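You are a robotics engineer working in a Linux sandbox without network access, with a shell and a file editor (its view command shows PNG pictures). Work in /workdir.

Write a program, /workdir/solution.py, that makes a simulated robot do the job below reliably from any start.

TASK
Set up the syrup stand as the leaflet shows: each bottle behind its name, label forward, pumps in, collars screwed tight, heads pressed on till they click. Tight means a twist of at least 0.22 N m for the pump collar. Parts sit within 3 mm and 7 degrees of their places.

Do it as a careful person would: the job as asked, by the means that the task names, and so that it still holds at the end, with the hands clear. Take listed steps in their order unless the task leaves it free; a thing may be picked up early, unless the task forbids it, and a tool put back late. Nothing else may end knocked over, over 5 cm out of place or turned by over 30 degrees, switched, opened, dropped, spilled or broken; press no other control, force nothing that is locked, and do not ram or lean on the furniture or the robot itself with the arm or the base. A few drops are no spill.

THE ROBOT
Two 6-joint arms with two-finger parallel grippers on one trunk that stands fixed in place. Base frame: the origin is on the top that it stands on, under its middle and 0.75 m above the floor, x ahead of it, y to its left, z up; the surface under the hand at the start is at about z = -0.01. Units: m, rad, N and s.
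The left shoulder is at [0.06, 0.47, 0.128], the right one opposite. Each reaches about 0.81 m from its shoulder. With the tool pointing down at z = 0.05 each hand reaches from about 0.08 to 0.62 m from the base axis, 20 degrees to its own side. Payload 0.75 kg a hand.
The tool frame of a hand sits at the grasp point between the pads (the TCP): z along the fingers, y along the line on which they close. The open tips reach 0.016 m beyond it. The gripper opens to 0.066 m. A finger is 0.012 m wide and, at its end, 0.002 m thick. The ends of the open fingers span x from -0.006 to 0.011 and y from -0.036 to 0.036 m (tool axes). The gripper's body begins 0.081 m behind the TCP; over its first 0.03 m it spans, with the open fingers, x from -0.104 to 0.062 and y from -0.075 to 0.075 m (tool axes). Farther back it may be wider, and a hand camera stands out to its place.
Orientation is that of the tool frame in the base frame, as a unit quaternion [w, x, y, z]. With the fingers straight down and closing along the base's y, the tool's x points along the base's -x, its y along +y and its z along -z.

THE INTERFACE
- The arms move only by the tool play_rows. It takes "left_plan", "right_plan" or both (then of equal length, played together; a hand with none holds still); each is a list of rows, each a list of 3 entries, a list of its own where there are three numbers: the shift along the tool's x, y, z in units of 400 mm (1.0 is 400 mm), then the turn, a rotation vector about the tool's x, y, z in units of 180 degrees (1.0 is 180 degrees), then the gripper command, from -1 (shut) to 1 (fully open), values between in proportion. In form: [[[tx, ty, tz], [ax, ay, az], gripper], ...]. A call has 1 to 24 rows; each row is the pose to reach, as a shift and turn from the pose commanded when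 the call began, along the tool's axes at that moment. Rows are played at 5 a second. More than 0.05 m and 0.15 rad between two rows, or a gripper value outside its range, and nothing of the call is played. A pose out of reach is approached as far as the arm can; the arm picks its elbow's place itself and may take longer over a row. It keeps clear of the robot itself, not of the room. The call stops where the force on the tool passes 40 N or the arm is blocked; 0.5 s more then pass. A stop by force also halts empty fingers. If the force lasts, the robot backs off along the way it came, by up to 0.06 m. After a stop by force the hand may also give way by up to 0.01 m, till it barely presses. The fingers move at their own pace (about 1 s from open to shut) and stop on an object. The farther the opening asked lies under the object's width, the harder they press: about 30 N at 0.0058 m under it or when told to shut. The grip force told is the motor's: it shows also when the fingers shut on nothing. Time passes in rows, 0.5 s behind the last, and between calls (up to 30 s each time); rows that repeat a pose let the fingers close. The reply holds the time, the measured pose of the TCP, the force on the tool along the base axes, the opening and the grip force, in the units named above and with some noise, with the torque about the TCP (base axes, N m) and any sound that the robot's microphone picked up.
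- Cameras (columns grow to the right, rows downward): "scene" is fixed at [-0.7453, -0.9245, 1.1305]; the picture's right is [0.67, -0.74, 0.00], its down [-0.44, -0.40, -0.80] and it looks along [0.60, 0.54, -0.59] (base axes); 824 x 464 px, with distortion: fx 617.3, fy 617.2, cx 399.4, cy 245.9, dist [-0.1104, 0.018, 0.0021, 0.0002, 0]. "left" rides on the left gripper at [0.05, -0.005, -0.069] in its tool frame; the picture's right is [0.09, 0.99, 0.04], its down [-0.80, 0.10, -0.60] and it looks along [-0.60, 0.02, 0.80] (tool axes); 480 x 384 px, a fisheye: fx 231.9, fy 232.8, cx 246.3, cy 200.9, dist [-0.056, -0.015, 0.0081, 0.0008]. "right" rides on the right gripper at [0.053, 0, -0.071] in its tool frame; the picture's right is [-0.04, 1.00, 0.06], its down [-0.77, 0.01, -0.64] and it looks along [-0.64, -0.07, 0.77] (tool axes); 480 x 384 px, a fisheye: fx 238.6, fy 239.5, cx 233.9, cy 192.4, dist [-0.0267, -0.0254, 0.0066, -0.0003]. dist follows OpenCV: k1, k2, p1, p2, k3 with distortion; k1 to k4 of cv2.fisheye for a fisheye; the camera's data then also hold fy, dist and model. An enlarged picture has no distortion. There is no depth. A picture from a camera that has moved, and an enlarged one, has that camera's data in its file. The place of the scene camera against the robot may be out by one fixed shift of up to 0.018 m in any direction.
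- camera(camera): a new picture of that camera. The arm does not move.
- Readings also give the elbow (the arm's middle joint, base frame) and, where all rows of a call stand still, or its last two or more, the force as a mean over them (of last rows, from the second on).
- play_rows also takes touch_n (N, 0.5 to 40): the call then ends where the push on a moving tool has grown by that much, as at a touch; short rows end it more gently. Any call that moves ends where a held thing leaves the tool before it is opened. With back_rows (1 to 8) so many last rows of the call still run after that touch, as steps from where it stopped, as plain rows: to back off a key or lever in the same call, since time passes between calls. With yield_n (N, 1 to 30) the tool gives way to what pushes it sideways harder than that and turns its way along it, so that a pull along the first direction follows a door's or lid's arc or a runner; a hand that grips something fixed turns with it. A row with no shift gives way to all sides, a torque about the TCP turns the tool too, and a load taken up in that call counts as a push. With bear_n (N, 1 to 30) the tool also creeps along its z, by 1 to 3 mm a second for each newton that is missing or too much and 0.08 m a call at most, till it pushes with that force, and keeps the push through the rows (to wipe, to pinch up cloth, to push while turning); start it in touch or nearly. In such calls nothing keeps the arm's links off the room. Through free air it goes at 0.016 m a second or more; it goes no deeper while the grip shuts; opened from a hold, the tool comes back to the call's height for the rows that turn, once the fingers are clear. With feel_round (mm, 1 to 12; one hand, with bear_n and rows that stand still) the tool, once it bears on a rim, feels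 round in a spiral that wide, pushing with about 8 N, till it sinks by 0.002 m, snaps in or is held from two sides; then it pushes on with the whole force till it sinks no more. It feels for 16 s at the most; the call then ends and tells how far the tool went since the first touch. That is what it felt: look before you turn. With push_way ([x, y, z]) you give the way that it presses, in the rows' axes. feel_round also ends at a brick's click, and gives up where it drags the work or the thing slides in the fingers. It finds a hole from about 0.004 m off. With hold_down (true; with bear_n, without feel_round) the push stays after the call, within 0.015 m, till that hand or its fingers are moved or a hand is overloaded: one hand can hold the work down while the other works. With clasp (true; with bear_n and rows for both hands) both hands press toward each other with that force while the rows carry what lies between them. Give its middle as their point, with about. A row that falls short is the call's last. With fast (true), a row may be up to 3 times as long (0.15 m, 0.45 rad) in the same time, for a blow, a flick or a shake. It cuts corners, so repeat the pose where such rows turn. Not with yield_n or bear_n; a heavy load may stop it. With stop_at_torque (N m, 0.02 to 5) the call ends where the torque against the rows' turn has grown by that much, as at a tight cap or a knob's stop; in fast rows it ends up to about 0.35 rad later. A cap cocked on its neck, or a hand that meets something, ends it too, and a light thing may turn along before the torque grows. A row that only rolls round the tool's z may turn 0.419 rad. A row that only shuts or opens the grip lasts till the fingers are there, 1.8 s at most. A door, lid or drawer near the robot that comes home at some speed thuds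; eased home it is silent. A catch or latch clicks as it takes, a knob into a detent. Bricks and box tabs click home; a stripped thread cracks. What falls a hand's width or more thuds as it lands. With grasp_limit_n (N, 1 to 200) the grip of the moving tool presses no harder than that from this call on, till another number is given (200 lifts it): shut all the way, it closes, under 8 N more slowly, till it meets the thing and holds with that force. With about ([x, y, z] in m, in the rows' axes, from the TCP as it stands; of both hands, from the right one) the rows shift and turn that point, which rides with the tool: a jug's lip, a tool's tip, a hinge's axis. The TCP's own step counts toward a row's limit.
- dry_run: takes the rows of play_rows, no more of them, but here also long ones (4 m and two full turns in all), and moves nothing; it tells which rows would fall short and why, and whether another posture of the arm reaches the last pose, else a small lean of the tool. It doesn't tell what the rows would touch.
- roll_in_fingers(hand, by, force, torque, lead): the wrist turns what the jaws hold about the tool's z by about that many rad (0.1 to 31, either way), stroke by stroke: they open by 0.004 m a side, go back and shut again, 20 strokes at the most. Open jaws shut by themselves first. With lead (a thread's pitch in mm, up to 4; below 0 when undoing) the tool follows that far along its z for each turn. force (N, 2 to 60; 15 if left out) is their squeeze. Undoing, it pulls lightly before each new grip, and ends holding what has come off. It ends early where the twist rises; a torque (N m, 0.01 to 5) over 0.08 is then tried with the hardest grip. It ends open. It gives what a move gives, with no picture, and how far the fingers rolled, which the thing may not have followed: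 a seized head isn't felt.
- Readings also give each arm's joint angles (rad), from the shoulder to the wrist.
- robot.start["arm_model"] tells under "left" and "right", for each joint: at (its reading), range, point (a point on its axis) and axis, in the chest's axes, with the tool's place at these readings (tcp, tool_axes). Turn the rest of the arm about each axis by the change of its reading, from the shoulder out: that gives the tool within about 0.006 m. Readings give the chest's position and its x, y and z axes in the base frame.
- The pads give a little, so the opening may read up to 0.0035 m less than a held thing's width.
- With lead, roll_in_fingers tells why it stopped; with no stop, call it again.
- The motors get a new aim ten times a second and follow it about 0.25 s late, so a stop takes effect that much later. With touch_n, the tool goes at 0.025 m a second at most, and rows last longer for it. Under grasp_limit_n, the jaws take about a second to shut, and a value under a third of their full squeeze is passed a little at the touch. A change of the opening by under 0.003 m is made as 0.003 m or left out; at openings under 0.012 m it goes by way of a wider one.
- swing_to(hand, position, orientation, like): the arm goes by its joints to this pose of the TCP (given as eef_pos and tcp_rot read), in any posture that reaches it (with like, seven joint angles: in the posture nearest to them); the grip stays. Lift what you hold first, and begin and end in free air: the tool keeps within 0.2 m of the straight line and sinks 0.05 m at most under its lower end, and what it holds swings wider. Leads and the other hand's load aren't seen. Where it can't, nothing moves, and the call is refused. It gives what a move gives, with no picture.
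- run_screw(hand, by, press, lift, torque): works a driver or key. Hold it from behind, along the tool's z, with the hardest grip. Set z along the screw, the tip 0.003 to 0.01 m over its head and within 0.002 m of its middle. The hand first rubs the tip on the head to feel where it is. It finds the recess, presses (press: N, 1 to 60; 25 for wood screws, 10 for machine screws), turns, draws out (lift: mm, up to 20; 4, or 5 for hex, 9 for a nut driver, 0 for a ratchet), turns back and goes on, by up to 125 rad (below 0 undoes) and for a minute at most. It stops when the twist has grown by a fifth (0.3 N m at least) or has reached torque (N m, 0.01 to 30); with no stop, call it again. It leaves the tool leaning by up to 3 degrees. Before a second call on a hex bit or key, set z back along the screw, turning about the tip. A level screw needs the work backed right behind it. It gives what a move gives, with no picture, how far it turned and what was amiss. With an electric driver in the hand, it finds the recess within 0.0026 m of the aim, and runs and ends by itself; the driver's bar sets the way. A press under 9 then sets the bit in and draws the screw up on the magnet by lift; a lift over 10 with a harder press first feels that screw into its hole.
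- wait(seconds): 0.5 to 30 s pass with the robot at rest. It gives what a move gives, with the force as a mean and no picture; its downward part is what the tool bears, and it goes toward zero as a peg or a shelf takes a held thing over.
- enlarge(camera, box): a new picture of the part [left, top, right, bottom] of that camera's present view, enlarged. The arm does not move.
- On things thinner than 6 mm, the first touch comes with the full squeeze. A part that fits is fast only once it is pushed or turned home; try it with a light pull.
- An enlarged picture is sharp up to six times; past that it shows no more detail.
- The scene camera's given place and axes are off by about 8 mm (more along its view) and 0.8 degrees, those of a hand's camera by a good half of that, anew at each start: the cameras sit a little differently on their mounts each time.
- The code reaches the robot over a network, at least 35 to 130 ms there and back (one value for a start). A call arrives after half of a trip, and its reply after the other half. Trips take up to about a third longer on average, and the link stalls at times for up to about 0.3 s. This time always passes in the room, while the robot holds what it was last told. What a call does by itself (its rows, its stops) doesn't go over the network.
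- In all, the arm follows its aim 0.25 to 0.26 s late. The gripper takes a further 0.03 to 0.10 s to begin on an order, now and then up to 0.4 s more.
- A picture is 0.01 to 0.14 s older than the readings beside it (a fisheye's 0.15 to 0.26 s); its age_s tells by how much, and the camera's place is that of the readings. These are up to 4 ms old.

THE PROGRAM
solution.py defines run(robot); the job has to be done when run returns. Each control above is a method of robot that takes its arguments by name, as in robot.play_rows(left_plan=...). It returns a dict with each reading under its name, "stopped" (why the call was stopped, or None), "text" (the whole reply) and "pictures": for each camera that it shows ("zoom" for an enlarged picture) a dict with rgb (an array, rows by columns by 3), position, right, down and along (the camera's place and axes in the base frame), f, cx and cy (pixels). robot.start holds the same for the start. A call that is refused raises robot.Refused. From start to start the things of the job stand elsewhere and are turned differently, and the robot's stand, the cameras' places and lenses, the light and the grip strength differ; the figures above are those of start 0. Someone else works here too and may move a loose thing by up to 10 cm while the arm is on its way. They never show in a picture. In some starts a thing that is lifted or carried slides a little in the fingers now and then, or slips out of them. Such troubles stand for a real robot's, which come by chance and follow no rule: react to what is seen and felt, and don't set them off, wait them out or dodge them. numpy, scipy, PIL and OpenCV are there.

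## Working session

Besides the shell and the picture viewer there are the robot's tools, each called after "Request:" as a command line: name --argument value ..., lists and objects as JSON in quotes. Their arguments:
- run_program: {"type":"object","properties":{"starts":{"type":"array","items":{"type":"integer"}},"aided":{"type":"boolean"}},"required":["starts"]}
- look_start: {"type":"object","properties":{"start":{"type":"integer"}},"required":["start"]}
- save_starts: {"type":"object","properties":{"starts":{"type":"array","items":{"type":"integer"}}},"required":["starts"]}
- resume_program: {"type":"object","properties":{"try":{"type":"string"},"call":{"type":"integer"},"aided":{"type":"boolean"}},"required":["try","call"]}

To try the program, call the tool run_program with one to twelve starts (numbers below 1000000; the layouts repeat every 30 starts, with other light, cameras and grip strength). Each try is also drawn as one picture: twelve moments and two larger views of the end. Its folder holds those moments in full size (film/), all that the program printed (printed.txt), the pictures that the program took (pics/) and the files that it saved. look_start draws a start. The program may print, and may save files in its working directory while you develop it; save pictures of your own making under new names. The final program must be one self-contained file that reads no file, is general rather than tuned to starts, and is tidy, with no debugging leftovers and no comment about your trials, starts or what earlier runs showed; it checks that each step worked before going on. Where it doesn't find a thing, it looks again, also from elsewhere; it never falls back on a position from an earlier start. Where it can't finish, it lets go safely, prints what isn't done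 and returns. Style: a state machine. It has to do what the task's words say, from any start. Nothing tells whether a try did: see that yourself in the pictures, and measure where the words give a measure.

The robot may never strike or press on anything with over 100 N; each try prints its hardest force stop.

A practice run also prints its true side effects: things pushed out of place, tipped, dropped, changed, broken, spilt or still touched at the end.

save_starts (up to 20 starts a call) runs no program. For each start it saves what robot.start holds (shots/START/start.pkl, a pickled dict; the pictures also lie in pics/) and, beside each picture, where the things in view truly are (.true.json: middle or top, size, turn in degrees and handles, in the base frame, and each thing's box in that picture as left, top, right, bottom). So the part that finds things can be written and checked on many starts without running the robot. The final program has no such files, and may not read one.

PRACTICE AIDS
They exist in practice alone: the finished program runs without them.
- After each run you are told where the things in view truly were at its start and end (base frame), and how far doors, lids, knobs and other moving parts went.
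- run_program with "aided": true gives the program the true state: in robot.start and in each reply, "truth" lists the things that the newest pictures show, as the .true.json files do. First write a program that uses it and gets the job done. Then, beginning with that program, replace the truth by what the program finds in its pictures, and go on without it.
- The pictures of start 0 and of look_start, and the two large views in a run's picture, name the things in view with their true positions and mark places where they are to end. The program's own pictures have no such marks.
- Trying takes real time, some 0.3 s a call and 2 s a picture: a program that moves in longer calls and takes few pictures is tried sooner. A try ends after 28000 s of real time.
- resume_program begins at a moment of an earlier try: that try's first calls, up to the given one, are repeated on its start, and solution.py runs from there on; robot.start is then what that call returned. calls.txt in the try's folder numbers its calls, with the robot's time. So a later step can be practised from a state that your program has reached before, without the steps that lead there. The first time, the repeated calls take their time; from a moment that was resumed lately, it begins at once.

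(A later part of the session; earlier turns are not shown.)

```bash
cd /workdir && cat src/7_finding.py src/8_handling.py
```

```text
# ------------------------------------------------------------------- finding

SURVEY = [(0.08, 0.25), (0.1, 0.08), (0.22, 0.02), (0.36, 0.03), (0.46, 0.15), (0.33, 0.17), (0.2, 0.2), (0.22, 0.34),
          (0.35, 0.33), (0.48, 0.32)]
SURVEY += [(x, -y) for x, y in SURVEY] + [(0.5, -0.46), (0.33, -0.46)]
LEAST_MATCH = {"stand": 0.7, "bottle": 0.55, "pump": 0.6, "collar": 0.65, "head": 0.75}
EYE_CATCH = {"bottle": 0.06, "holder": HOLDER_HEIGHT, "pump": PUMP_STEP}
ROUND = ("pump", "collar")


def measure(world, thing, view, reach, turn=8 * DEG, tilt=0.3 * DEG):
    """Corrects the pose of a thing that stands about where it is thought to. False if it isn't there."""
    outline, turn = world.outline(thing), 0 if thing.kind in ROUND else turn
    poses = thing.pose.upright().turned(np.linspace(-turn, turn, 2 * int(turn / (4 * DEG)) + 1))
    fit = max((Fit(outline, world.scale, [view], guess, [0.01, 0.01, 3 * MM, tilt, tilt, turn + 1e-4], 1.5 * MM)
               for guess in search(outline, world.scale, view, poses, reach, 3, steps=14)), key=lambda fit: fit.match)
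    found = fit.match > LEAST_MATCH[thing.kind] and abs(fit.pose.p[2] - thing.pose.p[2]) < 0.008
    if found:
        world.shift(thing, fit.pose)
    return found


def label_contrasts(world, bottle, view):
    """For each face that the view shows, by its quarter turns, how much it has of the label's bands."""
    contrasts = {}
    bands = np.array([[(x, -BOTTLE_HALF, z) for x in np.linspace(-0.01, 0.01, 9) for z in np.linspace(low, high, 11)[2:-2]]
                      for low, high in zip(LABEL_BANDS, LABEL_BANDS[1:])])
    for quarter in range(4):
        pose = bottle.pose @ Pose(R=rz(quarter * np.pi / 2))
        points = pose(world.scale * bands)
        pixels = view.pixels(points)
        if unit(view.camera.p - points.mean((0, 1))) @ pose.R[:, 1] < -0.17 and view.shows(pixels).mean() > 0.9:
            low, middle, high = np.log(sample(view.rgb, pixels).min(-1) + 8)
            contrasts[quarter] = min(np.median(low), np.median(high)) - np.percentile(middle, 25)
    return contrasts


def look_round(world, arms, thing):
    """Brings a camera to one side of a thing after another. Yields the arm each time."""
    point = thing.pose.p + world.scale * EYE_CATCH.get(thing.kind, 0.01) * EZ
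    arm = min(arms, key=lambda arm: (bool(arm.held), norm(point - arm.shoulder)))
    make_room(world, arms, arm)
    out, seen = heading(point - arm.shoulder), []
    sides = list(out + np.array([0, 30, -30, 60, -60, 90, -90, 120, -120, 150, -150]) * DEG)
    while sides:
        side = max(sides, key=lambda side: min([abs(wrap(side - other)) for other in seen] + [80 * DEG]))
        sides.remove(side)
        for slant in np.array([36, 30] if thing.kind == "bottle" else [18, 28, 8]) * DEG:
            pose = viewpoint(world, arm, point, (0.3 - point[2]) / np.cos(slant), side, slant)
            if pose and plan_travel(world, arm, pose):
                travel(world, arm, pose)
                seen.append(side)
                yield arm
                break


def inspect(world, arms, thing):
    """Whether a closer look confirms a thing."""
    return any(measure(world, thing, close_view(world, arm, thing, 0.014), 0.012, 16 * DEG)
               for arm in itertools.islice(look_round(world, arms, thing), 2))


def inspect_bottle(world, arms, bottle):
    """Whether closer looks confirm a bottle and show which face has the label."""
    faces, misses = {}, 0
    for arm in look_round(world, arms, bottle):
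        view = close_view(world, arm, bottle, 0.016)
        if measure(world, bottle, view, 0.014, 8 * DEG if faces else 44 * DEG):
            faces.update(label_contrasts(world, bottle, view))
        else:
            misses += 1
        labelled = [quarter for quarter in faces if faces[quarter] > 0.25] or set(range(4)) - set(faces)
        if len(labelled) == 1:
            bottle.pose = bottle.pose @ Pose(R=rz(labelled.pop() * np.pi / 2))
            return True
        if misses > 1 + len(faces):
            break
    return False


def inspect_holder(world, arms, holder):
    """The pumps that closer looks show in the holder."""
    seats = [holder.pose @ Pose(world.scale * np.array([slot * HOLDER_PITCH, 0, HOLDER_HEIGHT - PUMP_SEAT]))
             for slot in (-1, 0, 1)]
    pumps, found = [Thing("pump", seat) for seat in seats], []
    for arm in itertools.islice(look_round(world, arms, holder), 2):
        found += [pump for pump in pumps
                  if pump not in found and measure(world, pump, close_view(world, arm, pump, 0.014), 0.012)]
        if len(found) >= world.missing("pump"):
            break
    return found


def identify(world, arms, views):
    """Adds to the world what is missing in it and is found in the views."""
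    chart, table, scale = world.chart(views), world.table, world.scale

    def candidates(kind, poses, flavour=None):
        fresh = (Thing(kind, pose, flavour) for pose in poses
                 if all(norm((pose.p - other.pose.p)[:2]) > 0.02 for other in world.things))
        return itertools.takewhile(lambda _: world.missing(kind, flavour), itertools.islice(fresh, 5))

    for flavour in FLAVOURS:
        for bottle in candidates("bottle", spot_bottles(chart, table, scale, flavour), flavour):
            if inspect_bottle(world, arms, bottle):
                world.things.append(bottle)
    for kind, spot in (("collar", spot_collars), ("head", spot_heads)):
        for thing in candidates(kind, spot(chart, table, scale)) if world.missing(kind) else []:
            if inspect(world, arms, thing):
                world.things.append(thing)
    for holder in candidates("holder", spot_holders(chart, table, scale)) if world.missing("holder") else []:
        pumps = inspect_holder(world, arms, holder)
        if len(pumps) >= world.missing("pump"):
            world.things += [holder] + pumps


def survey(world, arms, places):
    """Looks at places of the table from above and takes up what is found there."""
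    views = []
    for x, y in places:
        arm = min(arms, key=lambda arm: abs(arm.shoulder[1] - y))
        make_room(world, arms, arm)
        views += filter(None, [overlook(world, arm, x, y)])
    for view, thing in itertools.product(views, world.things):
        for body in world.bodies(thing.kind) if thing.slot is not None else []:
            view.hide(thing.pose(body))
    if views:
        identify(world, arms, views)


def refind_stand(world, arms):
    """Looks for the stand anew. Gives how far it has been moved."""
    stand, before = world.stand, world.stand.pose
    for (x, y), arm in itertools.product([before.p[:2]] + STAND_SEARCH, [arm for arm in arms if not arm.held]):
        make_room(world, arms, arm)
        view = overlook(world, arm, x, y)
        for guess in [before] + [pose for pose, order in spot_stand(view) if order == world.order] if view else []:
            world.shift(stand, Pose([*guess.p[:2], before.p[2]], guess.R))
            if measure(world, stand, close_view(world, arm, stand, 0.02), 0.015):
                return norm(stand.pose.p - before.p)
            world.shift(stand, before)
    raise Trouble("the stand was not found")


# ------------------------------------------------------------ planning grips

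PINCH = np.array([0.0035, 0, 0.010])
ALL_ROUND = range(0, 360, 15)
# height and width where the pads meet it; headings and pitches of the tool (degrees, the best pitch first);
# straight way up that the hand needs where it is taken and where it is fitted; harmless slide in the fingers
Handle = collections.namedtuple("Handle", "height width headings pitches rise_from rise_to slide")
HANDLES = {
    "bottle": Handle(0.058, 2 * BOTTLE_HALF, (0, 90, 180, 270), (15, 25, 5, 35, 45), 0.08, 0.036, 0.01),
    "pump": Handle(0.115, 0.0151, ALL_ROUND, (20, 30, 10, 40, 50, 58, 66), 0.115, 0.115, 0.006),
    "collar": Handle(0.008, 2 * COLLAR_RADIUS, ALL_ROUND, (10, 20, 0, 30), 0.04, 0.065, 0.004),
    "head": Handle(0.013, 2 * HEAD_RADIUS, (60, 75, 90, 105, 120, 240, 255, 270, 285, 300), (10, 20, 0, 30), 0.04, 0.04, 0.004),
}
Move = collections.namedtuple("Move", "merit arm thing hold target slot", defaults=[None])


class GripPlanner:
    """Finds how a thing is best held so that it can be both taken and set down."""

    def __init__(self, world, arms, thing, slot=None):
        self.world, self.arms, self.thing, self.handle = world, arms, thing, HANDLES[thing.kind]
        mates = [other for other in world.things if other is thing or slot is not None and other.slot == slot]
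        self.obstacles = {arm: Obstacles(world, arm, mates) for arm in arms}
        self.hand = hand_points(open_gap(world, thing))
        self.bulk = self.hand[self.hand[:, 2] < (0.007 if thing.kind == "pump" else np.inf)]
        self.known = {}

    def hold(self, azimuth, pitch):
        """The tool's pose in the thing's frame."""
        R = tool_rot(azimuth * DEG, pitch * DEG)
        return Pose(self.world.scale * self.handle.height * EZ - R @ PINCH, R)

    def merit(self, arm, tool, rise):
        """From 0 to 1, how easily and freely the tool comes straight down to a pose; below 0 if it can't."""
        key = (arm.name, rise, *np.round(np.r_[tool.p, tool.R[:, 0], tool.R[:, 2]], 3))
            merit = min(arm.ease(tool), arm.ease(tool.raised(rise)) + 0.02, 0.3) / 0.27 - 0.1
            if merit > 0:
                room = min(self.obstacles[arm].clearance(tool.raised(height), self.bulk) for height in (0, rise / 2, rise))
                merit = min(merit, (room - 3 * MM) / 0.012) if tool(self.hand)[:, 2].min() > self.world.table - 4 * MM else -1
            self.known[key] = merit

    def best(self, source, target, rise):
        """The best move from one pose to another, or None. A round thing may end turned."""
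        turns = ALL_ROUND if self.thing.kind in ROUND else [0]
        targets, best = [target @ Pose(R=rz(turn * DEG)) for turn in turns], None
        for (rank, pitch), arm, azimuth in itertools.product(enumerate(self.handle.pitches), self.arms, self.handle.headings):
            hold, most = self.hold(azimuth, pitch), 1 - 0.08 * rank
            if best and best.merit >= most:
                break
            taking = self.merit(arm, source @ hold, self.handle.rise_from)
            for end in targets if taking > 0 else []:
                setting = self.merit(arm, end @ hold, rise)
                merit = most * (min(taking, setting) + taking * setting) / 2
                if setting > 0 and (not best or merit > best.merit):
                    best = Move(merit, arm, self.thing, hold, end)
        return best

    def relay(self, target):
        """The best first move to a free place of the table from which the target can be reached, or None."""
        world, best = self.world, None
        places = np.array([(x, y, world.table + 0.01) for x in np.arange(0.1, 0.36, 0.02) for y in np.arange(-0.24, 0.25, 0.02)])
        room = np.minimum(self.obstacles[self.arms[0]].distance(places), 0.075) - 0.03 * abs(places[:, 1] - target.p[1] / 2)
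        for _ in range(8):
            place = places[room.argmax()]
            if room.max() < 0.045 or best and best.merit > 0.8:
                break
            room[norm(places - place, axis=1) < 0.05] = 0
            for yaw in [0] if self.thing.kind in ROUND else range(0, 360, 30):
                stop = Pose([*place[:2], world.table], rz(yaw * DEG))
                second = self.best(stop, target, self.handle.rise_to)
                first = second and self.best(self.thing.pose, stop, self.handle.rise_from)
                if first and (not best or first.merit * second.merit > best.merit):
                    best = first._replace(merit=first.merit * second.merit)
        return best


def choose_move(world, arms, kind, slots):
    """The next move of a part toward one of the slots, which are tried in their order."""
    moves, pairs = [], []
    for slot in slots:
        seat = world.seat(kind, slot)
        for thing in world.loose(kind):
            if thing.flavour in (None, world.order[slot]):
                planner = GripPlanner(world, arms, thing, slot)
                move = planner.best(thing.pose, seat, planner.handle.rise_to)
                moves += [move._replace(slot=slot)] if move else []
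                pairs.append((planner, seat))
        if any(move.merit > 0.2 or kind == "pump" for move in moves):
            break
    else:
        relays = filter(None, (planner.relay(seat) for planner, seat in pairs if kind != "pump"))
        moves += [move._replace(merit=move.merit / 4) for move in itertools.islice(relays, 1)]
    if not moves:
        raise Trouble(f"no {kind} can be brought to its place")
    return max(moves, key=lambda move: move.merit)


def open_gap(world, thing):
    return min(world.scale * HANDLES[thing.kind].width + 0.018, FULL_GAP)


# ------------------------------------------------------------------ handling


class Lost(Trouble):
    """A thing isn't where it was thought to be."""

    def __init__(self, thing, how):
        super().__init__(f"the {thing} {how}")
        self.thing = thing


class Misplaced(Lost):
    """A thing is in sight, but doesn't sit as it should."""


def headroom(world, thing):
    """How far the tool has to rise from its hold on a thing for the fingers to be over it."""
    return world.points(thing.kind)[:, 2].max() - world.scale * HANDLES[thing.kind].height + 0.022


def grasps(world, arm, thing):
    """Whether the fingers' gap is that of the thing."""
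    return abs(arm.gap() + MM - world.scale * HANDLES[thing.kind].width) < 4 * MM


def take(world, move):
    """Grips a thing, lifts it a little and sees that it follows."""
    arm, thing, handle, above = move.arm, move.thing, HANDLES[move.thing.kind], headroom(world, move.thing)
    arm.opening = FULL_GAP
    travel(world, arm, (thing.pose @ move.hold).raised(above))
    if not measure(world, thing, close_view(world, arm, thing, 0.014), 0.012):
        raise Lost(thing, "is not where it was")
    thing.home, tool = thing.pose, thing.pose @ move.hold
    arm.opening = open_gap(world, thing)
    arm.move(tool.raised(above - 0.008))
    arm.settle(tool.raised(above - 0.008), PINCH, 1.5 * MM)
    arm.move(tool.raised(5 * MM), 0.008)
    arm.settle(tool, PINCH, 0.6 * MM, 4)
    arm.grip(0)
    if not grasps(world, arm, thing):
        raise Lost(thing, "is not in the fingers")
    arm.held, arm.in_hand = thing, move.hold.inv()
    arm.move(arm.pose().raised(0.06 if thing.kind == "pump" else 0.02), 0.008)
    if check_hold(world, arm) > handle.slide:
        raise Misplaced(thing, "has slid in the fingers")
    if thing.kind == "pump":
        arm.move(tool.raised(handle.rise_from), 0.01)


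def check_hold(world, arm):
    """Measures how the held thing sits in the fingers, where it may have slid and swung. Gives how far it has slid."""
    thing, scale = arm.held, world.scale
    if arm.empty():
        raise Trouble(f"the {thing} has left the fingers")
    view = close_view(world, arm, thing, 0.012)
    outline = pump_outline if thing.kind == "pump" else world.outline(thing)
    guess, closing = view.tool @ arm.in_hand, view.tool.R[:, 1]
    axes = np.array([np.cross(closing, guess.R[:, 2]), closing, guess.R[:, 2]])
    spread = [3 * MM, MM, 3 * MM, 0.3 * DEG, 2 * DEG, {"bottle": 0.2 * DEG, "head": 3 * DEG}.get(thing.kind, 1e-4)]
    fits = [Fit(outline, scale, [view], guess, spread, 2 * MM, axes.T)]
    pinch, twists = view.tool @ Pose(PINCH), np.arange(-24, 25, 8) * DEG if thing.kind == "head" else [0]
    swung = [pose for angle in np.arange(-15, 16, 3) * DEG
             for pose in (pinch @ Pose(R=rotm(angle * EY)) @ pinch.inv() @ guess).turned(twists)]
    for drop in (0, 0.015, 0.03):
        fits += [Fit(outline, scale, [view], pose, spread, 2 * MM, axes.T)
                 for pose in search(outline, scale, view, [pose.raised(-drop) for pose in swung], 0.011, 2, axes[::2])]
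        fit = max(fits, key=lambda fit: fit.match + 0.06 * (fit is fits[0]))
        if fit.match > 0.85:
            break
    if fit.match < 0.55:
        raise Misplaced(thing, "can't be made out in the fingers")
    before, arm.in_hand = arm.in_hand, view.tool.inv() @ fit.pose
    return norm(arm.in_hand.inv()(PINCH) - before.inv()(PINCH))


def let_go(world, arm):
    """Opens the fingers and draws them up from the thing."""
    arm.relax()
    thing, tool = arm.held, arm.pose()
    thing.pose, arm.held = (tool @ arm.in_hand).upright(), None
    arm.grip(open_gap(world, thing))
    arm.move(arm.drawn_in(tool.raised(headroom(world, thing))), 0.01)


def set_down(world, arm, target):
    """Stands the held thing on the table, or a pump in its holder."""
    hover = target.raised(HANDLES["pump"].rise_from if arm.held.kind == "pump" else 0.03) @ arm.in_hand.inv()
    if norm(arm.off(hover, arm.in_hand.p)[:2]) > 0.01:
        travel(world, arm, hover)
        with contextlib.suppress(Misplaced):
            check_hold(world, arm)
    arm.lower(target.raised(-0.01) @ arm.in_hand.inv(), arm.in_hand.p, 2.0, 6 * MM, free=0.02)


def sight(world, arm, thing, hover):
    """Measures a thing in the stand from near the hover pose, with the load out of the way."""
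    top = thing.pose(world.points(thing.kind)[:, 2].max() * EZ)
    for tip, ahead, up in sorted(itertools.product(range(5), range(4), range(4)), key=norm):
        pose = hover @ Pose(PINCH, rotm(-EY * tip * 8 * DEG)) @ Pose(-PINCH - 0.015 * ahead * EX)
        pose = pose.raised(0.02 * up + 0.002 * tip)
        x, _, z = pose.inv()(top) - arm.told_mount.p
        if np.arctan2(-x, z) < 12 * DEG and arm.ease(pose) > 0 and plan_travel(world, arm, pose):
            travel(world, arm, pose)
            return measure(world, thing, close_view(world, arm, thing, 0.012), 0.01, tilt=DEG)
    return False


def peck(world, arm, seat, height, rim, depth, spacing, push=2.0):
    """Brings the held thing down past a narrow place, trying all round its aim. Gives the seat as found.

    The narrow place meets the thing at a height on it. Rim over its seat it is borne unless it fits; depth lower it is in.
    """
    for number in range(24):
        aim = seat.moved(spacing * np.sqrt(number) * level(2.4 * number))
        goal, point = aim.raised(rim - depth) @ arm.in_hand.inv(), arm.in_hand(height * EZ)
        arm.settle(goal.raised(depth + 4 * MM), point, tries=2)
        if arm.lower(goal, point, push, free=depth + 2 * MM) < 1.5 * MM:
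            return aim
        arm.nudge(goal, point, arm.off(goal, point)[2] + depth + 4 * MM, learn=0.2)
        if number % 4 == 0:
            check_hold(world, arm)
    raise Trouble(f"the {arm.held} doesn't go in")


def fit_bottle(world, arm, slot, target):
    """Stands the held bottle in its pocket."""
    rim = world.scale * POCKET_DEPTH
    travel(world, arm, target.raised(rim + 0.014) @ arm.in_hand.inv())
    check_hold(world, arm)
    if not measure(world, world.stand, close_view(world, arm, world.stand, 0.005), 0.008, 4 * DEG):
        raise Lost(world.stand, "is not where it was")
    seat = peck(world, arm, world.pocket(slot), 0, rim, 7 * MM, 0.6 * MM)
    if arm.lower(seat.raised(-0.01) @ arm.in_hand.inv(), arm.in_hand.p, 4.0) > 0.016:
        raise Trouble("the bottle doesn't go down in its pocket")


def fit_pump(world, arm, slot, target):
    """Lowers the held pump into its bottle."""
    bottle, scale = world.fitted("bottle", slot), world.scale
    travel(world, arm, target.raised(scale * PUMP_SEAT + 0.012) @ arm.in_hand.inv())
    check_hold(world, arm)
    if in_sight(arm, bottle.pose.p) and not measure(world, bottle, close_view(world, arm, bottle, 0.008), 0.008, 4 * DEG):
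        raise Lost(bottle, "is not where it was")
    goal = Pose(world.seat("pump", slot).p, target.R) @ arm.in_hand.inv()
    arm.settle(goal.raised(scale * PUMP_SEAT + 0.008), arm.in_hand.p, 1.5 * MM)
    arm.move(goal.raised(scale * PUMP_SEAT - 0.012), 0.008)
    if -arm.off(goal, arm.in_hand.p)[2] > scale * PUMP_SEAT - 0.006:
        raise Trouble("the pump's tube misses the bottle")
    arm.move(goal.raised(0.045), 0.008)
    if arm.lower(goal.raised(-0.01), arm.in_hand(0.08 * EZ), 3.0, 6 * MM, free=0.05) > 0.016:
        raise Trouble("the pump doesn't go down in the bottle")


def fit_collar(world, arm, slot, target):
    """Lowers the held collar over the pump onto the bottle's thread."""
    pump, scale = world.fitted("pump", slot), world.scale
    tip = scale * (PUMP_HEIGHT - COLLAR_SEAT)
    if not sight(world, arm, pump, target.raised(tip + 0.012) @ arm.in_hand.inv()):
        raise Lost(pump, "is not where it was")
    check_hold(world, arm)
    rim = scale * (PUMP_STEP - COLLAR_SEAT - COLLAR_ROOF)
    seat = Pose(pump.pose(scale * PUMP_STEP * EZ), target.R).raised(scale * (COLLAR_SEAT - PUMP_STEP))
    goal = seat @ arm.in_hand.inv()
    arm.move(goal.raised(tip + 0.01), 0.008)
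    arm.settle(goal.raised(tip + 0.006), arm.in_hand.p, 1.5 * MM)
    arm.move(goal.raised(rim + 6 * MM), 0.006)
    seat = peck(world, arm, seat, scale * COLLAR_ROOF, rim, 6 * MM, 0.5 * MM)
    arm.lower(seat @ arm.in_hand.inv(), arm.in_hand.p, 4.0)


def press(arm, goal, point, most):
    """Pushes down ever harder, till a click is heard or a point of the tool sinks to the goal or drifts aside."""
    for push in range(8, most + 1, 2):
        off = arm.off(goal, point)
        if arm.link.clicked() or off[2] > 0 or norm(off[:2]) > 3 * MM or norm(arm.reading("contact_force")) > 33:
            break
        arm.nudge(goal, point, -MM, push=push, learn=0)


def fit_head(world, arm, slot, target):
    """Pushes the held head onto the pump's tip till it clicks or the fingers slide."""
    pump, socket = world.fitted("pump", slot), world.scale * HEAD_SOCKET
    if not sight(world, arm, pump, target.raised(socket + 0.014) @ arm.in_hand.inv()):
        raise Lost(pump, "is not where it was")
    seat = world.seat("head", slot)
    arm.move(seat.raised(socket + 0.012) @ arm.in_hand.inv(), 0.008)
    check_hold(world, arm)
    arm.link.sounds = ""
    seat = peck(world, arm, seat, 0, socket, 0.5 * socket, 0.6 * MM, push=10.0)
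    press(arm, seat.raised(-MM) @ arm.in_hand.inv(), arm.in_hand.p, 26)
    arm.in_hand = arm.pose().inv() @ seat


def press_head(world, arms, head):
    """Presses on a head's top with the tips of both fingers, as upright as may be, till it clicks."""
    planner, top = GripPlanner(world, arms, head, head.slot), world.scale * HEAD_HEIGHT * EZ

    def tips(pitch):
        """The point of the fingertips that bears: their middle, or their lower edge."""
        return np.array([FINGER[0, 2] if pitch else FINGER[0, 1:3].mean(), 0, FINGER[0, 0]])

    def hold(azimuth, pitch):
        R = tool_rot(azimuth * DEG, pitch * DEG)
        return head.pose.upright() @ Pose(top - R @ tips(pitch), R)

    arm, azimuth, pitch = max(itertools.product(arms, ALL_ROUND, (0, 4, 8, 14, 20, 30)),
                              key=lambda way: min(planner.merit(way[0], hold(*way[1:]), 0.015), 0.1) - way[2] / 400)
    make_room(world, arms, arm)
    arm.opening = FULL_GAP
    travel(world, arm, hold(azimuth, pitch).raised(0.015))
    if not measure(world, head, close_view(world, arm, head, 0.01), 0.006, tilt=2 * DEG):
        raise Lost(head, "is not on the pump")
    goal, point = hold(azimuth, pitch), tips(pitch)
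    arm.grip(0.012)
    arm.settle(goal.raised(0.006), point, 0.6 * MM)
    arm.lower(goal.raised(-0.008), point, 4.0, 3 * MM, free=0.012)
    press(arm, goal.raised(-0.008), point, 30)
    arm.relax()
    arm.move(goal.raised(0.015), 0.008)
    arm.grip(FULL_GAP)
    return arm
```

```bash
cd /workdir && cat src/91_screwing.py src/92_job.py; cat dev/hooks.py
```

```text
# ------------------------------------------------------------------ screwing

STROKE_STEP = 7.5
# Twists as the wrist reads them, with its own friction: the collar has met its seat; it is tight, with a margin.
SEATED_TWIST, TIGHT_TWIST = 0.12, 0.36


def gauge_collar(world, arm, slot):
    """Measures a collar on its pump. Gives how much higher it stands than when it is tight."""
    pump, collar, scale = world.fitted("pump", slot), world.fitted("collar", slot), world.scale
    view = close_view(world, arm, pump, 0.012)
    if not measure(world, pump, view, 0.008, tilt=DEG):
        raise Lost(pump, "is not where it was")
    heights = np.arange(PUMP_SEAT, PUMP_STEP, 0.25 * MM)
    near_side = COLLAR_HOLE * level(heading(pump.pose.inv()(view.camera.p))) + heights[:, None] * EZ
    _, green, blue = np.log(sample(view.rgb, view.pixels(pump.pose(scale * near_side))) + 8).T
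    fading = -gaussian_filter1d(green - blue, 3, order=1)
    if fading.max() < 0.04:
        raise Lost(collar, "is not on the pump")
    foot = heights[fading.argmax()] - COLLAR_HEIGHT
    collar.pose = Fit(fitted_collar_outline, scale, [view], Pose(pump.pose(scale * foot * EZ)),
                      [MM, MM, 0.1 * MM, 1e-4, 1e-4, 1e-4], 1.5 * MM).pose
    return scale * (foot - COLLAR_SEAT)


def plan_stroke(world, arms, collar):
    """An arm, and its holds along the longest turn that it can give a collar, with the tool as upright as may be."""
    planner, strokes = GripPlanner(world, arms, collar, collar.slot), []
    for pitch, arm in itertools.product((0, 8, 16, 24, 32, -8), arms):
        holds, last = [], np.zeros(6)
        for azimuth in np.arange(360, -360, -STROKE_STEP):
            hold = planner.hold(azimuth, pitch)
            tool = Pose(collar.pose.p) @ hold
            q = arm.inverse(tool)
            holds = (holds if abs(q - last).max() < 0.5 else []) + [hold] if planner.merit(arm, tool, 0.02) > 0.1 else []
            strokes.append((min(len(holds), 44) - abs(pitch) / 2, arm, holds))
            last = q
    _, arm, holds = max(strokes, key=lambda stroke: stroke[0])
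    if len(holds) < 6:
        raise Trouble("no arm can turn the collar")
    return arm, holds


def twist(arm):
    """The torque about the upright, by the last joint alone, which has the least friction."""
    axis = arm.forward(arm.joints()).R[:, 2]
    return arm.reading("ft_torque") @ axis / axis[2]


def run_collar_down(world, arm, axis, holds):
    """One stroke with the collar in the fingers. Whether it has met its seat."""
    sinking = world.scale * THREAD_LEAD * STROKE_STEP / 360
    poses = [axis.raised(-number * sinking) @ hold for number, hold in enumerate(holds)]
    stopped = arm.follow(poses[1:], push=2.0, learn=0, stop_at_torque=SEATED_TWIST)
    if stopped and "torque" in stopped:
        return True
    arm.insist(stopped)
    return twist(arm) > SEATED_TWIST


def tighten(arm, axis):
    """Turns a seated collar on in small steps, then its bottle back to the middle of its play. Whether it got tight."""
    hold = axis.inv() @ arm.pose()
    for turned in axis.turned(-np.arange(1, 25) * 1.5 * DEG):
        if arm.ease(turned @ hold) < 0:
            break
        arm.insist(arm.follow([turned @ hold], learn=0))
        if twist(arm) > TIGHT_TWIST:
            arm.insist(arm.follow([pose @ hold for pose in turned.turned(np.array([1.5, 3, 4.5]) * DEG)], learn=0))
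            return True
    return False


def screw_collar(world, arms, slot):
    """Turns a collar down stroke by stroke till it is tight."""
    collar = world.fitted("collar", slot)
    arm, holds = plan_stroke(world, arms, collar)
    make_room(world, arms, arm)
    arm.opening = open_gap(world, collar)
    travel(world, arm, Pose(collar.pose.p).raised(0.02) @ holds[0])
    if gauge_collar(world, arm, slot) > THREAD_LENGTH + 5 * MM:
        raise Misplaced(collar, "stands too high")
    for _ in range(4 + int(4 * 360 / STROKE_STEP / len(holds))):
        axis = Pose(collar.pose.p)
        arm.move(axis @ holds[0], 0.008)
        arm.settle(axis @ holds[0], PINCH, 0.7 * MM, 3)
        arm.grip(0)
        if not grasps(world, arm, collar):
            raise Trouble("the fingers don't close on the collar")
        tight = run_collar_down(world, arm, axis, holds) and tighten(arm, axis)
        arm.grip(open_gap(world, collar))
        reached = min(range(len(holds)), key=lambda number: norm(arm.readings_for(axis @ holds[number]) - arm.joints()))
        arm.insist(arm.follow([axis @ hold for hold in holds[reached::-1] + holds[:1]]))
        if gauge_collar(world, arm, slot) < 2 * MM and tight:
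            return arm.move(arm.pose().raised(0.02), 0.008)
        if tight:
            break
    raise Trouble("the collar doesn't run down its thread")


# ------------------------------------------------------------- state machine

# The leaflet's steps, each with the order in which the slots are best filled.
STEPS = {"bottle": (2, 1, 0), "pump": (0, 1, 2), "collar": (0, 1, 2), "head": (0, 1, 2)}
MOST_SETBACKS = 6


class Job:
    """Each state is a method that does one step, checks it and gives the next state. Any trouble leads to recover."""

    def __init__(self, robot):
        self.link, self.world = Link(robot), World()
        self.arms = [Arm(self.link, name) for name in ("left", "right")]
        self.calibrated = False
        self.tours = [SURVEY, np.add(SURVEY, 0.04)]
        self.move = self.part = self.trouble = None
        self.setbacks = 0

    def run(self):
        state = self.calibrate
        while state:
            try:
                state = state()
            except Trouble as trouble:
                self.trouble, self.setbacks = trouble, self.setbacks + 1
                state = self.recover if self.setbacks <= MOST_SETBACKS else self.finish

    def calibrate(self):
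        for arm in self.arms:
            arm.anchor()
        for arm in self.arms:
            park(self.world, arm)
        Calibration(self.world, self.arms).run()
        self.calibrated = True
        return self.choose

    def choose(self):
        world = self.world
        if not self.calibrated:
            return self.calibrate
        if any(arm.held for arm in self.arms):
            return self.place
        if self.tours and any(world.missing(kind) for kind in STEPS):
            return self.search
        for kind, slots in STEPS.items():
            parts = {slot: world.fitted(kind, slot) for slot in slots}
            for self.part in parts.values():
                if self.part and not self.part.done:
                    return {"collar": self.screw, "head": self.press}.get(kind, self.check)
            if not all(parts.values()):
                self.move = choose_move(world, self.arms, kind, [slot for slot in slots if not parts[slot]])
                return self.take
        return self.finish

    def search(self):
        survey(self.world, self.arms, self.tours.pop(0))
        return self.choose

    def take(self):
        make_room(self.world, self.arms, self.move.arm)
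        take(self.world, self.move)
        return self.place

    def place(self):
        _, arm, thing, _, target, slot = self.move
        make_room(self.world, self.arms, arm)
        if slot is None:
            set_down(self.world, arm, target)
        else:
            fit = {"bottle": fit_bottle, "pump": fit_pump, "collar": fit_collar, "head": fit_head}[thing.kind]
            seat = self.world.seat(thing.kind, slot)
            fit(self.world, arm, slot, Pose(seat.p, target.R) if thing.kind in ROUND else seat)
        thing.slot = slot
        let_go(self.world, arm)
        return self.choose

    def screw(self):
        screw_collar(self.world, self.arms, self.part.slot)
        return self.accept

    def press(self):
        world, head = self.world, self.part
        seat = world.seat("head", head.slot)
        if not self.link.clicked():
            head.pose = seat.raised(HEAD_SOCKET / 2)
            self.move = self.move._replace(arm=press_head(world, self.arms, head))
        if not self.link.clicked():
            raise Trouble("the head doesn't click")
        head.pose = seat
        return self.check

    def check(self):
        world, part = self.world, self.part
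        if not (measure(world, part, close_view(world, self.move.arm, part, 0.01), 0.008) or inspect(world, self.arms, part)):
            raise Lost(part, "is not seen in its place")
        off = world.seat(part.kind, part.slot).to(part.pose)
        if norm(off[:2]) > 5 * MM or abs(off[2]) > 6 * MM or part.kind not in ROUND and abs(off[5]) > 6 * DEG:
            raise Misplaced(part, "doesn't sit right")
        return self.accept

    def put_back(self):
        arm = self.move.arm
        make_room(self.world, self.arms, arm)
        set_down(self.world, arm, arm.held.home)
        let_go(self.world, arm)
        return self.choose

    def accept(self):
        self.part.done, self.setbacks = True, 0
        return self.choose

    def recover(self):
        world, thing = self.world, getattr(self.trouble, "thing", None)
        lost = None if isinstance(self.trouble, Misplaced) else thing
        for arm in self.arms:
            if arm.held and (arm.empty() or "left the tool" in str(self.trouble)):
                arm.grip(0)
            if arm.held and arm.empty():
                arm.held.pose = arm.pose() @ arm.in_hand
                lost, arm.held = arm.held, None
        if lost and lost.slot is None and lost is not world.stand:
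            self.forget(lost)
        held = next((arm.held for arm in self.arms if arm.held), None)
        if held and held is thing and norm((held.pose.p - held.home.p)[:2]) < 0.01:
            return self.put_back
        for arm in self.arms:
            withdraw(world, arm)
        if lost in world.things:
            refind_stand(world, self.arms)
            if lost is not world.stand and not inspect(world, self.arms, lost) and not lost.done:
                self.forget(lost)
        elif thing and thing.kind != "head":
            thing.slot = None
        return self.put_back if held and (held is thing or self.setbacks % 3 == 0) else self.choose

    def forget(self, lost):
        """Strikes a thing from the world, so that it is sought: where it was, round about, and then everywhere."""
        gone = [lost]
        if lost.kind == "pump" and lost.slot is None:
            gone = self.world.loose("pump") + self.world.loose("holder")
        self.world.things = [thing for thing in self.world.things if thing not in gone]
        place = lost.pose.p[:2]
        self.tours = [[place], place + ring(0.09, 0, ANY_STEP, 5)[:, :2], SURVEY]

    def finish(self):
        world = self.world
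        for arm in self.arms:
            with contextlib.suppress(Trouble):
                withdraw(world, arm)
                if arm.held:
                    self.put_back()
            with contextlib.suppress(Trouble):
                park(world, arm)
        undone = [f"{kind} {slot + 1}" for kind, slot in itertools.product(STEPS, range(3))
                  if not (world.fitted(kind, slot) and world.fitted(kind, slot).done)]
        print(f"Not done: {', '.join(undone)}. Last trouble: {self.trouble}." if undone else "The syrup stand is set up.")


def withdraw(world, arm):
    """Frees an empty hand, and draws the hand straight up till it and its load are clear."""
    if not arm.held and arm.opening < FULL_GAP:
        arm.relax()
        arm.grip(min(max(arm.gap() + 0.012, arm.opening), FULL_GAP))
    start, obstacles, points = arm.pose(), Obstacles(world, arm), carried_points(world, arm)
    for rise in np.arange(0, 0.16, 0.01):
        if obstacles.clearance(arm.drawn_in(start.raised(rise)), points) > 0.012:
            break
    if rise:
        arm.insist(arm.follow([arm.drawn_in(pose) for pose in line(start, start.raised(rise), 0.008)]))


def run(robot):
    Job(robot).run()

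import pickle, time
LOG=[]
_OUT=open('out.txt','w')
np.set_printoptions(precision=2,suppress=True,linewidth=200)
def pr(*a): print(f'[{len(LOG)-1}]',*a,file=_OUT,flush=True)
def _strip(r):
    r=dict(r); r['pictures']={k:{a:b for a,b in v.items() if a!='rgb'} for k,v in r['pictures'].items()}; return r
_init,_call=Link.__init__,Link.call
def _i(self,robot): _init(self,robot); LOG.append(('start',{},_strip(robot.start)))
def _c(self,control,**kw):
    r=_call(self,control,**kw); LOG.append((control,kw,_strip(r)))
    extra=[l for l in r['text'].split('\n') if not l.startswith(('left_','right_','time_s','chest','right joints','left joints','taken','stops so far')) and 'times; it has' not in l]
    if extra or r['stopped']: pr('  TEXT',control,[e[:100] for e in extra])
    return r
Link.__init__,Link.call=_i,_c
def savelog(): pickle.dump(LOG,open('log.pkl','wb'))
U6=np.repeat([1e3,1/DEG],3)
def truth(word,near=None):
    for l in LOG[:-6:-1]:
        T=[t for t in l[2].get('truth') or [] if word in t['name']]
        if T: return min(T,key=lambda t:0 if near is None else norm(np.subtract(t['centre'],near)))
def tr(thing):
    t=truth({'pump':'syrup pump','bottle':thing.flavour}.get(thing.kind,thing.kind),thing.pose.p)
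    return (t['centre'],t['yaw'],t.get('tilt'),t.get('foot_top_z')) if t else ''
FITS=[]
_fit=Fit.__init__
def _f(self,*a,**k): _fit(self,*a,**k); FITS.append(self)
Fit.__init__=_f
_measure=measure
def measure(world,thing,views,*a,**k):
    b=thing.pose;n=len(FITS);r=_measure(world,thing,views,*a,**k);f=max(FITS[n:],key=lambda f:f.match)
    pr('measure',thing,r,round(f.match,2),f.support,'d',(b.to(f.pose)*U6).round(1),'at',(f.pose.p*1e3).round(1),round(f.pose.yaw/DEG,1),tr(thing));return r
_ch=check_hold
def check_hold(world,arm,*a,**k):
    b=arm.in_hand;t=arm.held;n=len(FITS)
    try: r=_ch(world,arm,*a,**k)
    except Trouble: pr('hold FAILED',t,arm.gap(),max([f.match for f in FITS[n:]]+[0]),tr(t));raise
    h=world.scale*HANDLES[t.kind].height*EZ;P=arm.pose()@arm.in_hand
    pr('hold',t,round(FITS[n].match,2),round(max(f.match for f in FITS[n:]),2),'d',np.r_[(arm.in_hand(h)-b(h))*1e3,b.to(arm.in_hand)[3:]/DEG].round(1),'gap',arm.gap(),arm.reading('grasp_force'),'at',(P.p*1e3).round(1),round(P.yaw/DEG,1),round(P.tilt/DEG,1),tr(t));return r
_nudge=Arm.nudge
VERB=[0]
def _n(self,goal,point,rise,**k):
    _nudge(self,goal,point,rise,**k)
    if VERB[0]: pr('  n',round(rise*1e3,1),k.get('push',0),'off',(self.off(goal,point)*U6).round(1),'z',round(self.pose()(point)[2]*1e3,1),'F',self.reading('contact_force').round().astype(int))
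Arm.nudge=_n
_lc=label_contrasts
def label_contrasts(*a):
    r=_lc(*a);pr('label',{k:round(float(v),2) for k,v in r.items()});return r
DRIVES=[]
_drive=Arm.drive
def _d(self,path,push=0.,learn=.5,**k):
    last,ways=self.joints(),np.zeros(6)
    for q in path: ways=np.clip(ways+(q-last)/.0012,-1,1);last=q
    r=_drive(self,path,push,learn,**k);q=self.joints()
    DRIVES.append(dict(n=len(LOG)-1,h=self.name,rows=len(path),ways=ways,want=last,q=q,aim=self.inverse(self.aim),held=self.held and self.held.kind,push=push,learn=learn,J=self.jacobian(q,self.forward(q).p),miss=self.forward(q).to(self.forward(last))))
    return r
Arm.drive=_d
def savelog(): pickle.dump(LOG,open('log.pkl','wb'));pickle.dump(DRIVES,open('drives.pkl','wb'))

_P=lambda P:None if P is None else (P.p,P.R)
_Q=lambda P:None if P is None else Pose(*P)
CHECK={};BASE=[0];RESUME=None;STOP=[None]
def checkpoint(job,name):
    world,arms=job.world,job.arms;n=len(LOG)-1+BASE[0];m=job.move;ix=lambda t:world.things.index(t) if t in world.things else None
    CHECK[n]=dict(name=name,scale=world.scale,order=world.order,things=[(t.kind,_P(t.pose),t.flavour,t.slot,t.done) for t in world.things],start={k:v for k,v in LOG[0][2].items() if k!='truth'},read=_strip(job.link.readings),
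      arms=[dict(errors=a.errors,bias=a.bias,aim=_P(a.aim),opening=a.opening,held=ix(a.held),in_hand=_P(a.in_hand)) for a in arms],tours=list(job.tours),sounds=job.link.sounds,part=ix(job.part),
      move=m and (m.merit,arms.index(m.arm),ix(m.thing),_P(m.hold),_P(m.target),m.slot))
    return n
def restore(robot):
    BASE[0],c=RESUME
    st=dict(c['start']);st['pictures']={k:dict(v,rgb=np.zeros((384,480,3),np.uint8)) for k,v in st['pictures'].items()}
    class R:
        start=st
        def __getattr__(s,k): return getattr(robot,k)
    job=Job(R());world=job.world;job.link.readings=robot.start if 'time_s' in robot.start else c['read']
    world.scale,world.order,job.calibrated,job.tours,job.link.sounds=c['scale'],c['order'],True,c.get('tours',[]),c.get('sounds','')
    for kind,P,f,slot,*done in c['things']:
        t=Thing(kind,Pose(*P),f);t.slot=slot;t.done=done[0] if done else slot is not None;world.things.append(t)
    world.stand=world.things[0];th=lambda i:None if i is None else world.things[i]
    for a,d in zip(job.arms,c['arms']):
        a.errors,a.bias,a.aim,a.opening,a.held,a.in_hand=d['errors'],d.get('bias',np.zeros(6)),Pose(*d['aim']),d['opening'],th(d['held']),_Q(d['in_hand'])
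    m=c.get('move');job.part=th(c.get('part'))
    if m: job.move=Move(m[0],job.arms[m[1]],th(m[2]),_Q(m[3]),_Q(m[4]),m[5])
    return job,getattr(job,c.get('name','choose'))
def _state(name,f):
    def g(self):
        n=checkpoint(self,name) if self.calibrated and name not in('accept','recover','finish') and len(LOG)-1+BASE[0] not in CHECK else len(LOG)-1+BASE[0]
        m=self.move
        if name=='take': pr('TAKE',n,m.thing,m.slot,round(m.merit,2),m.arm.name,(tool_angles((m.thing.pose@m.hold).R)/DEG).round(),round(tool_angles((m.target@m.hold).R)[0]/DEG))
        elif name=='accept': pr('ACCEPT',self.part,self.part.slot,(self.world.seat(self.part.kind,self.part.slot).to(self.part.pose)*U6).round(1),tr(self.part))
        elif name!='choose': pr(name.upper(),n,self.trouble if name=='recover' else '',round(time.process_time()),self.link.readings['time_s'])
        if name=='recover': print(n,str(self.trouble)[:90])
        if STOP[0] and STOP[0](self,name): return None
        return f(self)
    return g
for _n_ in 'calibrate choose search take place screw press check accept recover finish'.split(): setattr(Job,_n_,_state(_n_,getattr(Job,_n_)))
def _wrap(name,show):
    f=globals()[name]
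    def g(*a,**k):
        r=f(*a,**k);pr(' ',name,*show(r,*a,**k));return r
    globals()[name]=g
_wrap('gauge_collar',lambda r,w,arm,slot:(round(r*1e3,1),tr(w.fitted('collar',slot))))
_wrap('plan_stroke',lambda r,*a:(r[0].name,len(r[1]),(tool_angles(r[1][0].R)/DEG).round()))
_wrap('twist',lambda r,arm:(round(r,2),arm.gap()))
_wrap('press',lambda r,arm,goal,point,most:(arm.link.clicked(),(arm.off(goal,point)*U6).round(1),[round(l[2][arm.name+'_contact_force'][2]) for l in LOG[-5:] if 'time_s' in l[2]]))
_lower=Arm.lower
def _l(self,goal,point,*a,**k):
    n=len(LOG);r=_lower(self,goal,point,*a,**k);pr('  lower',len(LOG)-n,'left',round(r*1e3,1),(self.off(goal,point)*U6).round(1),self.reading('contact_force').round(),tr(self.held) if self.held else '');return r
Arm.lower=_l
def run(robot):
    try:
        if RESUME:
            job,first=restore(robot);job.calibrate=first
            job.run()
        else: Job(robot).run()
    finally:
        savelog();pickle.dump(CHECK,open('check.pkl','wb'))
```

```bash
cd /workdir && cat tmp/v.py; cat dev/sol.py; grep -n -E "press|snap" runs/031_start30/out.txt | ./sq; for s in 34 37 38 36; do echo == $s; grep -E "TAKE|hold|RECOVER" runs/031_start$s/out.txt | head -8 | ./sq 170; done
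```

```text
"""v.py RUN n n ... : montage of zoom views"""
import sys;sys.path.insert(0,'/workdir/dev')
from sol import *
ims=[]
for a in sys.argv[1:]:
    if not a.isdigit(): V,c=runviews('runs/'+a);continue
    v=V[int(a)];im=cv2.resize(bright(v.rgb),(360,360),interpolation=cv2.INTER_AREA);cv2.putText(im,a,(4,16),0,.55,(255,255,0),2);ims.append(im)
while len(ims)>4 and len(ims)%4: ims.append(0*ims[0])
cv2.imwrite('tmp/a.png',np.vstack([np.hstack(ims[i:i+4]) for i in range(0,len(ims),4)])[...,::-1])
import sys,glob,pickle,json,types
sys.path[:0]=['/workdir/dev','/workdir/tmp']
from off import loadrun,loadpic,bright,save,grid,mont
for _f in sorted(glob.glob('/workdir/src/[0-9]*.py')): exec(compile(open(_f).read(),_f,'exec'))
np.set_printoptions(suppress=True,linewidth=220,precision=2)
U6=np.repeat([1e3,1/DEG],3)
def fake(L):
    st=dict(L[0][2]);link=Link(types.SimpleNamespace(start=st,Refused=Exception))
    return link,{h:Arm(link,h) for h in('left','right')}
def lastlog(run): return pickle.load(open(run+'/log.pkl','rb'))
def mkview(link,A,p):
    link.readings=p['read']; return View(A[p['cam']],p)
def rectv(v,O,ex,ey,w,h,res,g=.01):
    a=np.arange(-w/2,w/2+1e-9,res);b=np.arange(h/2,-h/2-1e-9,-res)
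    X=np.array(O)+a[None,:,None]*ex+b[:,None,None]*ey
    uv=v.pixels(X).astype(np.float32)
    im=bright(cv2.remap(v.rgb,uv[...,0],uv[...,1],cv2.INTER_CUBIC))
    return grid(im,w,h,res,g) if g else im
def sidev(v,O,w,h,res,g=.01):
    d=np.array(O)-v.camera.p; ex=unit(np.cross(d,EZ)); return rectv(v,O,ex,EZ,w,h,res,g)
def calibrated(run):
    L,P=loadrun(run);link,A=fake(L);c=pickle.load(open(run+'/calib.pkl','rb'))
    for h in A: A[h].errors=c['errors'][h]
    for p in P: p['view']=mkview(link,A,p);p['gap']=p['read'][p['cam']+'_finger_gap']
    notes={}
    for l in open(run+'/out.txt'):
        if l.startswith('['): notes.setdefault(int(l[1:l.index(']')]),l[l.index(']')+2:].strip())
    for p in P: p['note']=notes.get(p['n'],'')
    return L,P,link,A,c
def draw(v,E,z=1,col=(255,0,0),im=None):
    if im is None: im=cv2.resize(bright(v.rgb),None,fx=z,fy=z,interpolation=cv2.INTER_CUBIC)
    for u in v.pixels(E[:,:3]): cv2.circle(im,tuple((((u+.5)*z-.5)*8).round().astype(int).tolist()),8,col,-1,cv2.LINE_AA,3)
    return im
def runviews(run,base=None):
    """zoom views of a (possibly resumed) run, with the notes printed after them"""
    from PIL import Image
    L=lastlog(run);C=pickle.load(open((base or run)+'/check.pkl','rb'));c=C[max(C)]
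    link=Link(types.SimpleNamespace(start=c['start'],Refused=Exception));A={h:Arm(link,h) for h in('left','right')}
    for a,d in zip(A.values(),c['arms']): a.errors=d['errors']
    N=[n for n,l in enumerate(L) if l[0]=='enlarge'];F=sorted(glob.glob(run+'/pics/*zoom.png'),key=lambda f:int(f.split('/')[-1].split('_')[0]))[-len(N):]
    notes={}
    for l in open(run+'/out.txt'):
        if l.startswith('[') and ('] measure' in l or '] hold' in l): notes.setdefault(int(l[1:l.index(']')]),l[l.index(']')+2:].strip())
    V={}
    for n,f in zip(N,F):
        link.readings=next(l[2] for l in L[n::-1] if 'time_s' in l[2])
        v=View(A[L[n][1]['camera']],dict(L[n][2]['pictures']['zoom'],rgb=np.array(Image.open(f).convert('RGB'))));v.note=notes.get(n,'');v.truth=L[n][2].get('truth');v.file=f;V[n]=v
    return V,c
197:[613] TEXT play_rows ['heard: snap']
198:[613] press True [.7 -1. -.6 -.5 .1 .2] [10, 14, 17, 20, 20]
210:[643] TEXT play_rows ['heard: snap']
211:[643] press True [-.1 . -.3 -1.5 1.2 -.3] [13, 15, 12, 16, 21]
223:[674] TEXT play_rows ['heard: snap']
224:[674] press True [-.4 .5 -1.6 -.3 .2 -.1] [14, 17, 20, 20, 19]
== 34
[138] TAKE 138 vanilla bottle 0 1.02 left [-32. 15. -.] -92
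[150] hold vanilla bottle .67 .7 d [2.1 -.9 -1.2 -.1 -.6 .] gap .0501 33.4 at [309.8 184.3 16.5] -31.6 .8 ([.314, .184, .072], -32.0, 0, [.013, .131])
[152] hold vanilla bottle .92 .92 d [-1.8 .9 1.3 .3 1.3 -.1] gap .0501 32.8 at [409.8 8.7 40.8] -92.2 1.3 ([.41, .005, .097], -93.0, 1, [.038, .156])
[167] TAKE 167 mint bottle None .26 left [-113. 15. .] 0
[176] hold FAILED mint bottle .0501 .25 ([.351, .305, .071], -113.0, 0, [.012, .13])
[176] RECOVER 176 the mint bottle can't be made out in the fingers 22 305.9
[185] TAKE 185 mint bottle None .26 left [-113. 15. -.] 0
[195] hold FAILED mint bottle .0501 .21621621621621623 ([.347, .305, .07], -113.0, 0, [.011, .129])
== 37
[139] TAKE 139 mint bottle 2 .69 left [19. 45. .] -22
[151] hold mint bottle .38 .56 d [-1.3 .8 2.6 .2 6. -.2] gap .0493 30.4 at [348.7 134.1 6.7] -70.4 6.4 ([.351, .139, .067], -70.0, 0, [.009, .126])
[153] hold mint bottle .58 .82 d [-.1 -.1 -2.5 . -3.8 .] gap .0493 29.5 at [316.5 -116.8 39.9] -112.3 3.8 ([.313, -.112, .098], -112.0, 6, [.038, .159])
[172] TAKE 172 cherry bottle 1 .94 left [-119. 25. .] -112
[181] hold FAILED cherry bottle .0493 .38461538461538464 ([.378, .231, .067], -118.0, 0, [.009, .125])
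[181] RECOVER 181 the cherry bottle can't be made out in the fingers 22 323.2
[190] TAKE 190 cherry bottle 1 .94 left [-118. 25. -.] -112
[198] hold FAILED cherry bottle .0493 .3684210526315789 ([.378, .232, .067], -118.0, 0, [.009, .126])
== 38
[148] TAKE 148 mint bottle 2 .32 right [62. 45. .] 80
[160] hold mint bottle .52 .6 d [.7 .2 1.2 .1 -2.4 -.1] gap .0486 33.0 at [169. 198.3 17.6] -116.3 2.5 ([.177, .197, .073], -117.0, 0, [.016, .131])
[163] hold FAILED mint bottle .0486 .38636363636363635 ([.348, -.176, .1], -101.0, 3, [.041, .158])
[163] RECOVER 163 the mint bottle can't be made out in the fingers 22 307.5
[166] hold FAILED mint bottle .0486 .54 ([.177, .195, .087], -118.0, 2, [.028, .145])
[178] TAKE 178 mint bottle 2 .31 right [63. 45. .] 80
[186] hold mint bottle .64 .64 d [.2 -.4 1.5 . -1.6 -.] gap .0486 32.5 at [169.2 200. 16.] -117.3 2.0 ([.177, .199, .072], -117.0, 0, [.014, .129])
[189] hold FAILED mint bottle .0486 .39473684210526316 ([.347, -.178, .1], -100.0, 2, [.042, .158])
== 36
[225] TAKE 225 cherry bottle 1 1.02 left [-95. 15. -.] -83
[234] hold cherry bottle .89 .89 d [-.5 -.3 .9 -. .1 .] gap .0493 25.8 at [138.2 109.6 7.6] -94.8 .4 ([.14, .109, .066], -95.0, 0, [.008, .124])
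[236] hold cherry bottle .92 .92 d [.4 -.2 -.1 -.2 -1. .] gap .0493 25.8 at [396.6 -11.4 35.1] -83.2 1.1 ([.399, -.01, .093], -83.0, 0, [.035, .151])
[254] TAKE 254 vanilla bottle 0 .74 left [-44. 5. .] 97
[265] hold vanilla bottle .73 .83 d [-1.5 -.4 .7 .2 -.9 -.] gap .0493 25.9 at [381.4 308.2 9.9] 136.1 .8 ([.381, .31, .068], 136.0, 0, [.009, .126])
[268] hold FAILED vanilla bottle .0493 .5 ([.388, .067, .087], -83.0, 1, [.028, .145])
[268] RECOVER 268 the vanilla bottle can't be made out in the fingers 31 493.5
[272] hold vanilla bottle .83 .83 d [.4 .2 2.2 -.1 -.1 -.] gap .0493 26.5 at [379.5 310.2 19.6] 135.9 .5 ([.379, .311, .077], 136.0, 1, [.018, .135])
```

```bash
cd /workdir && python3 tmp/v.py 031_start34 150 176 031_start37 151 181 031_start38 160 163 031_start36 268 031_start35 151
```

```text
(no output)
```

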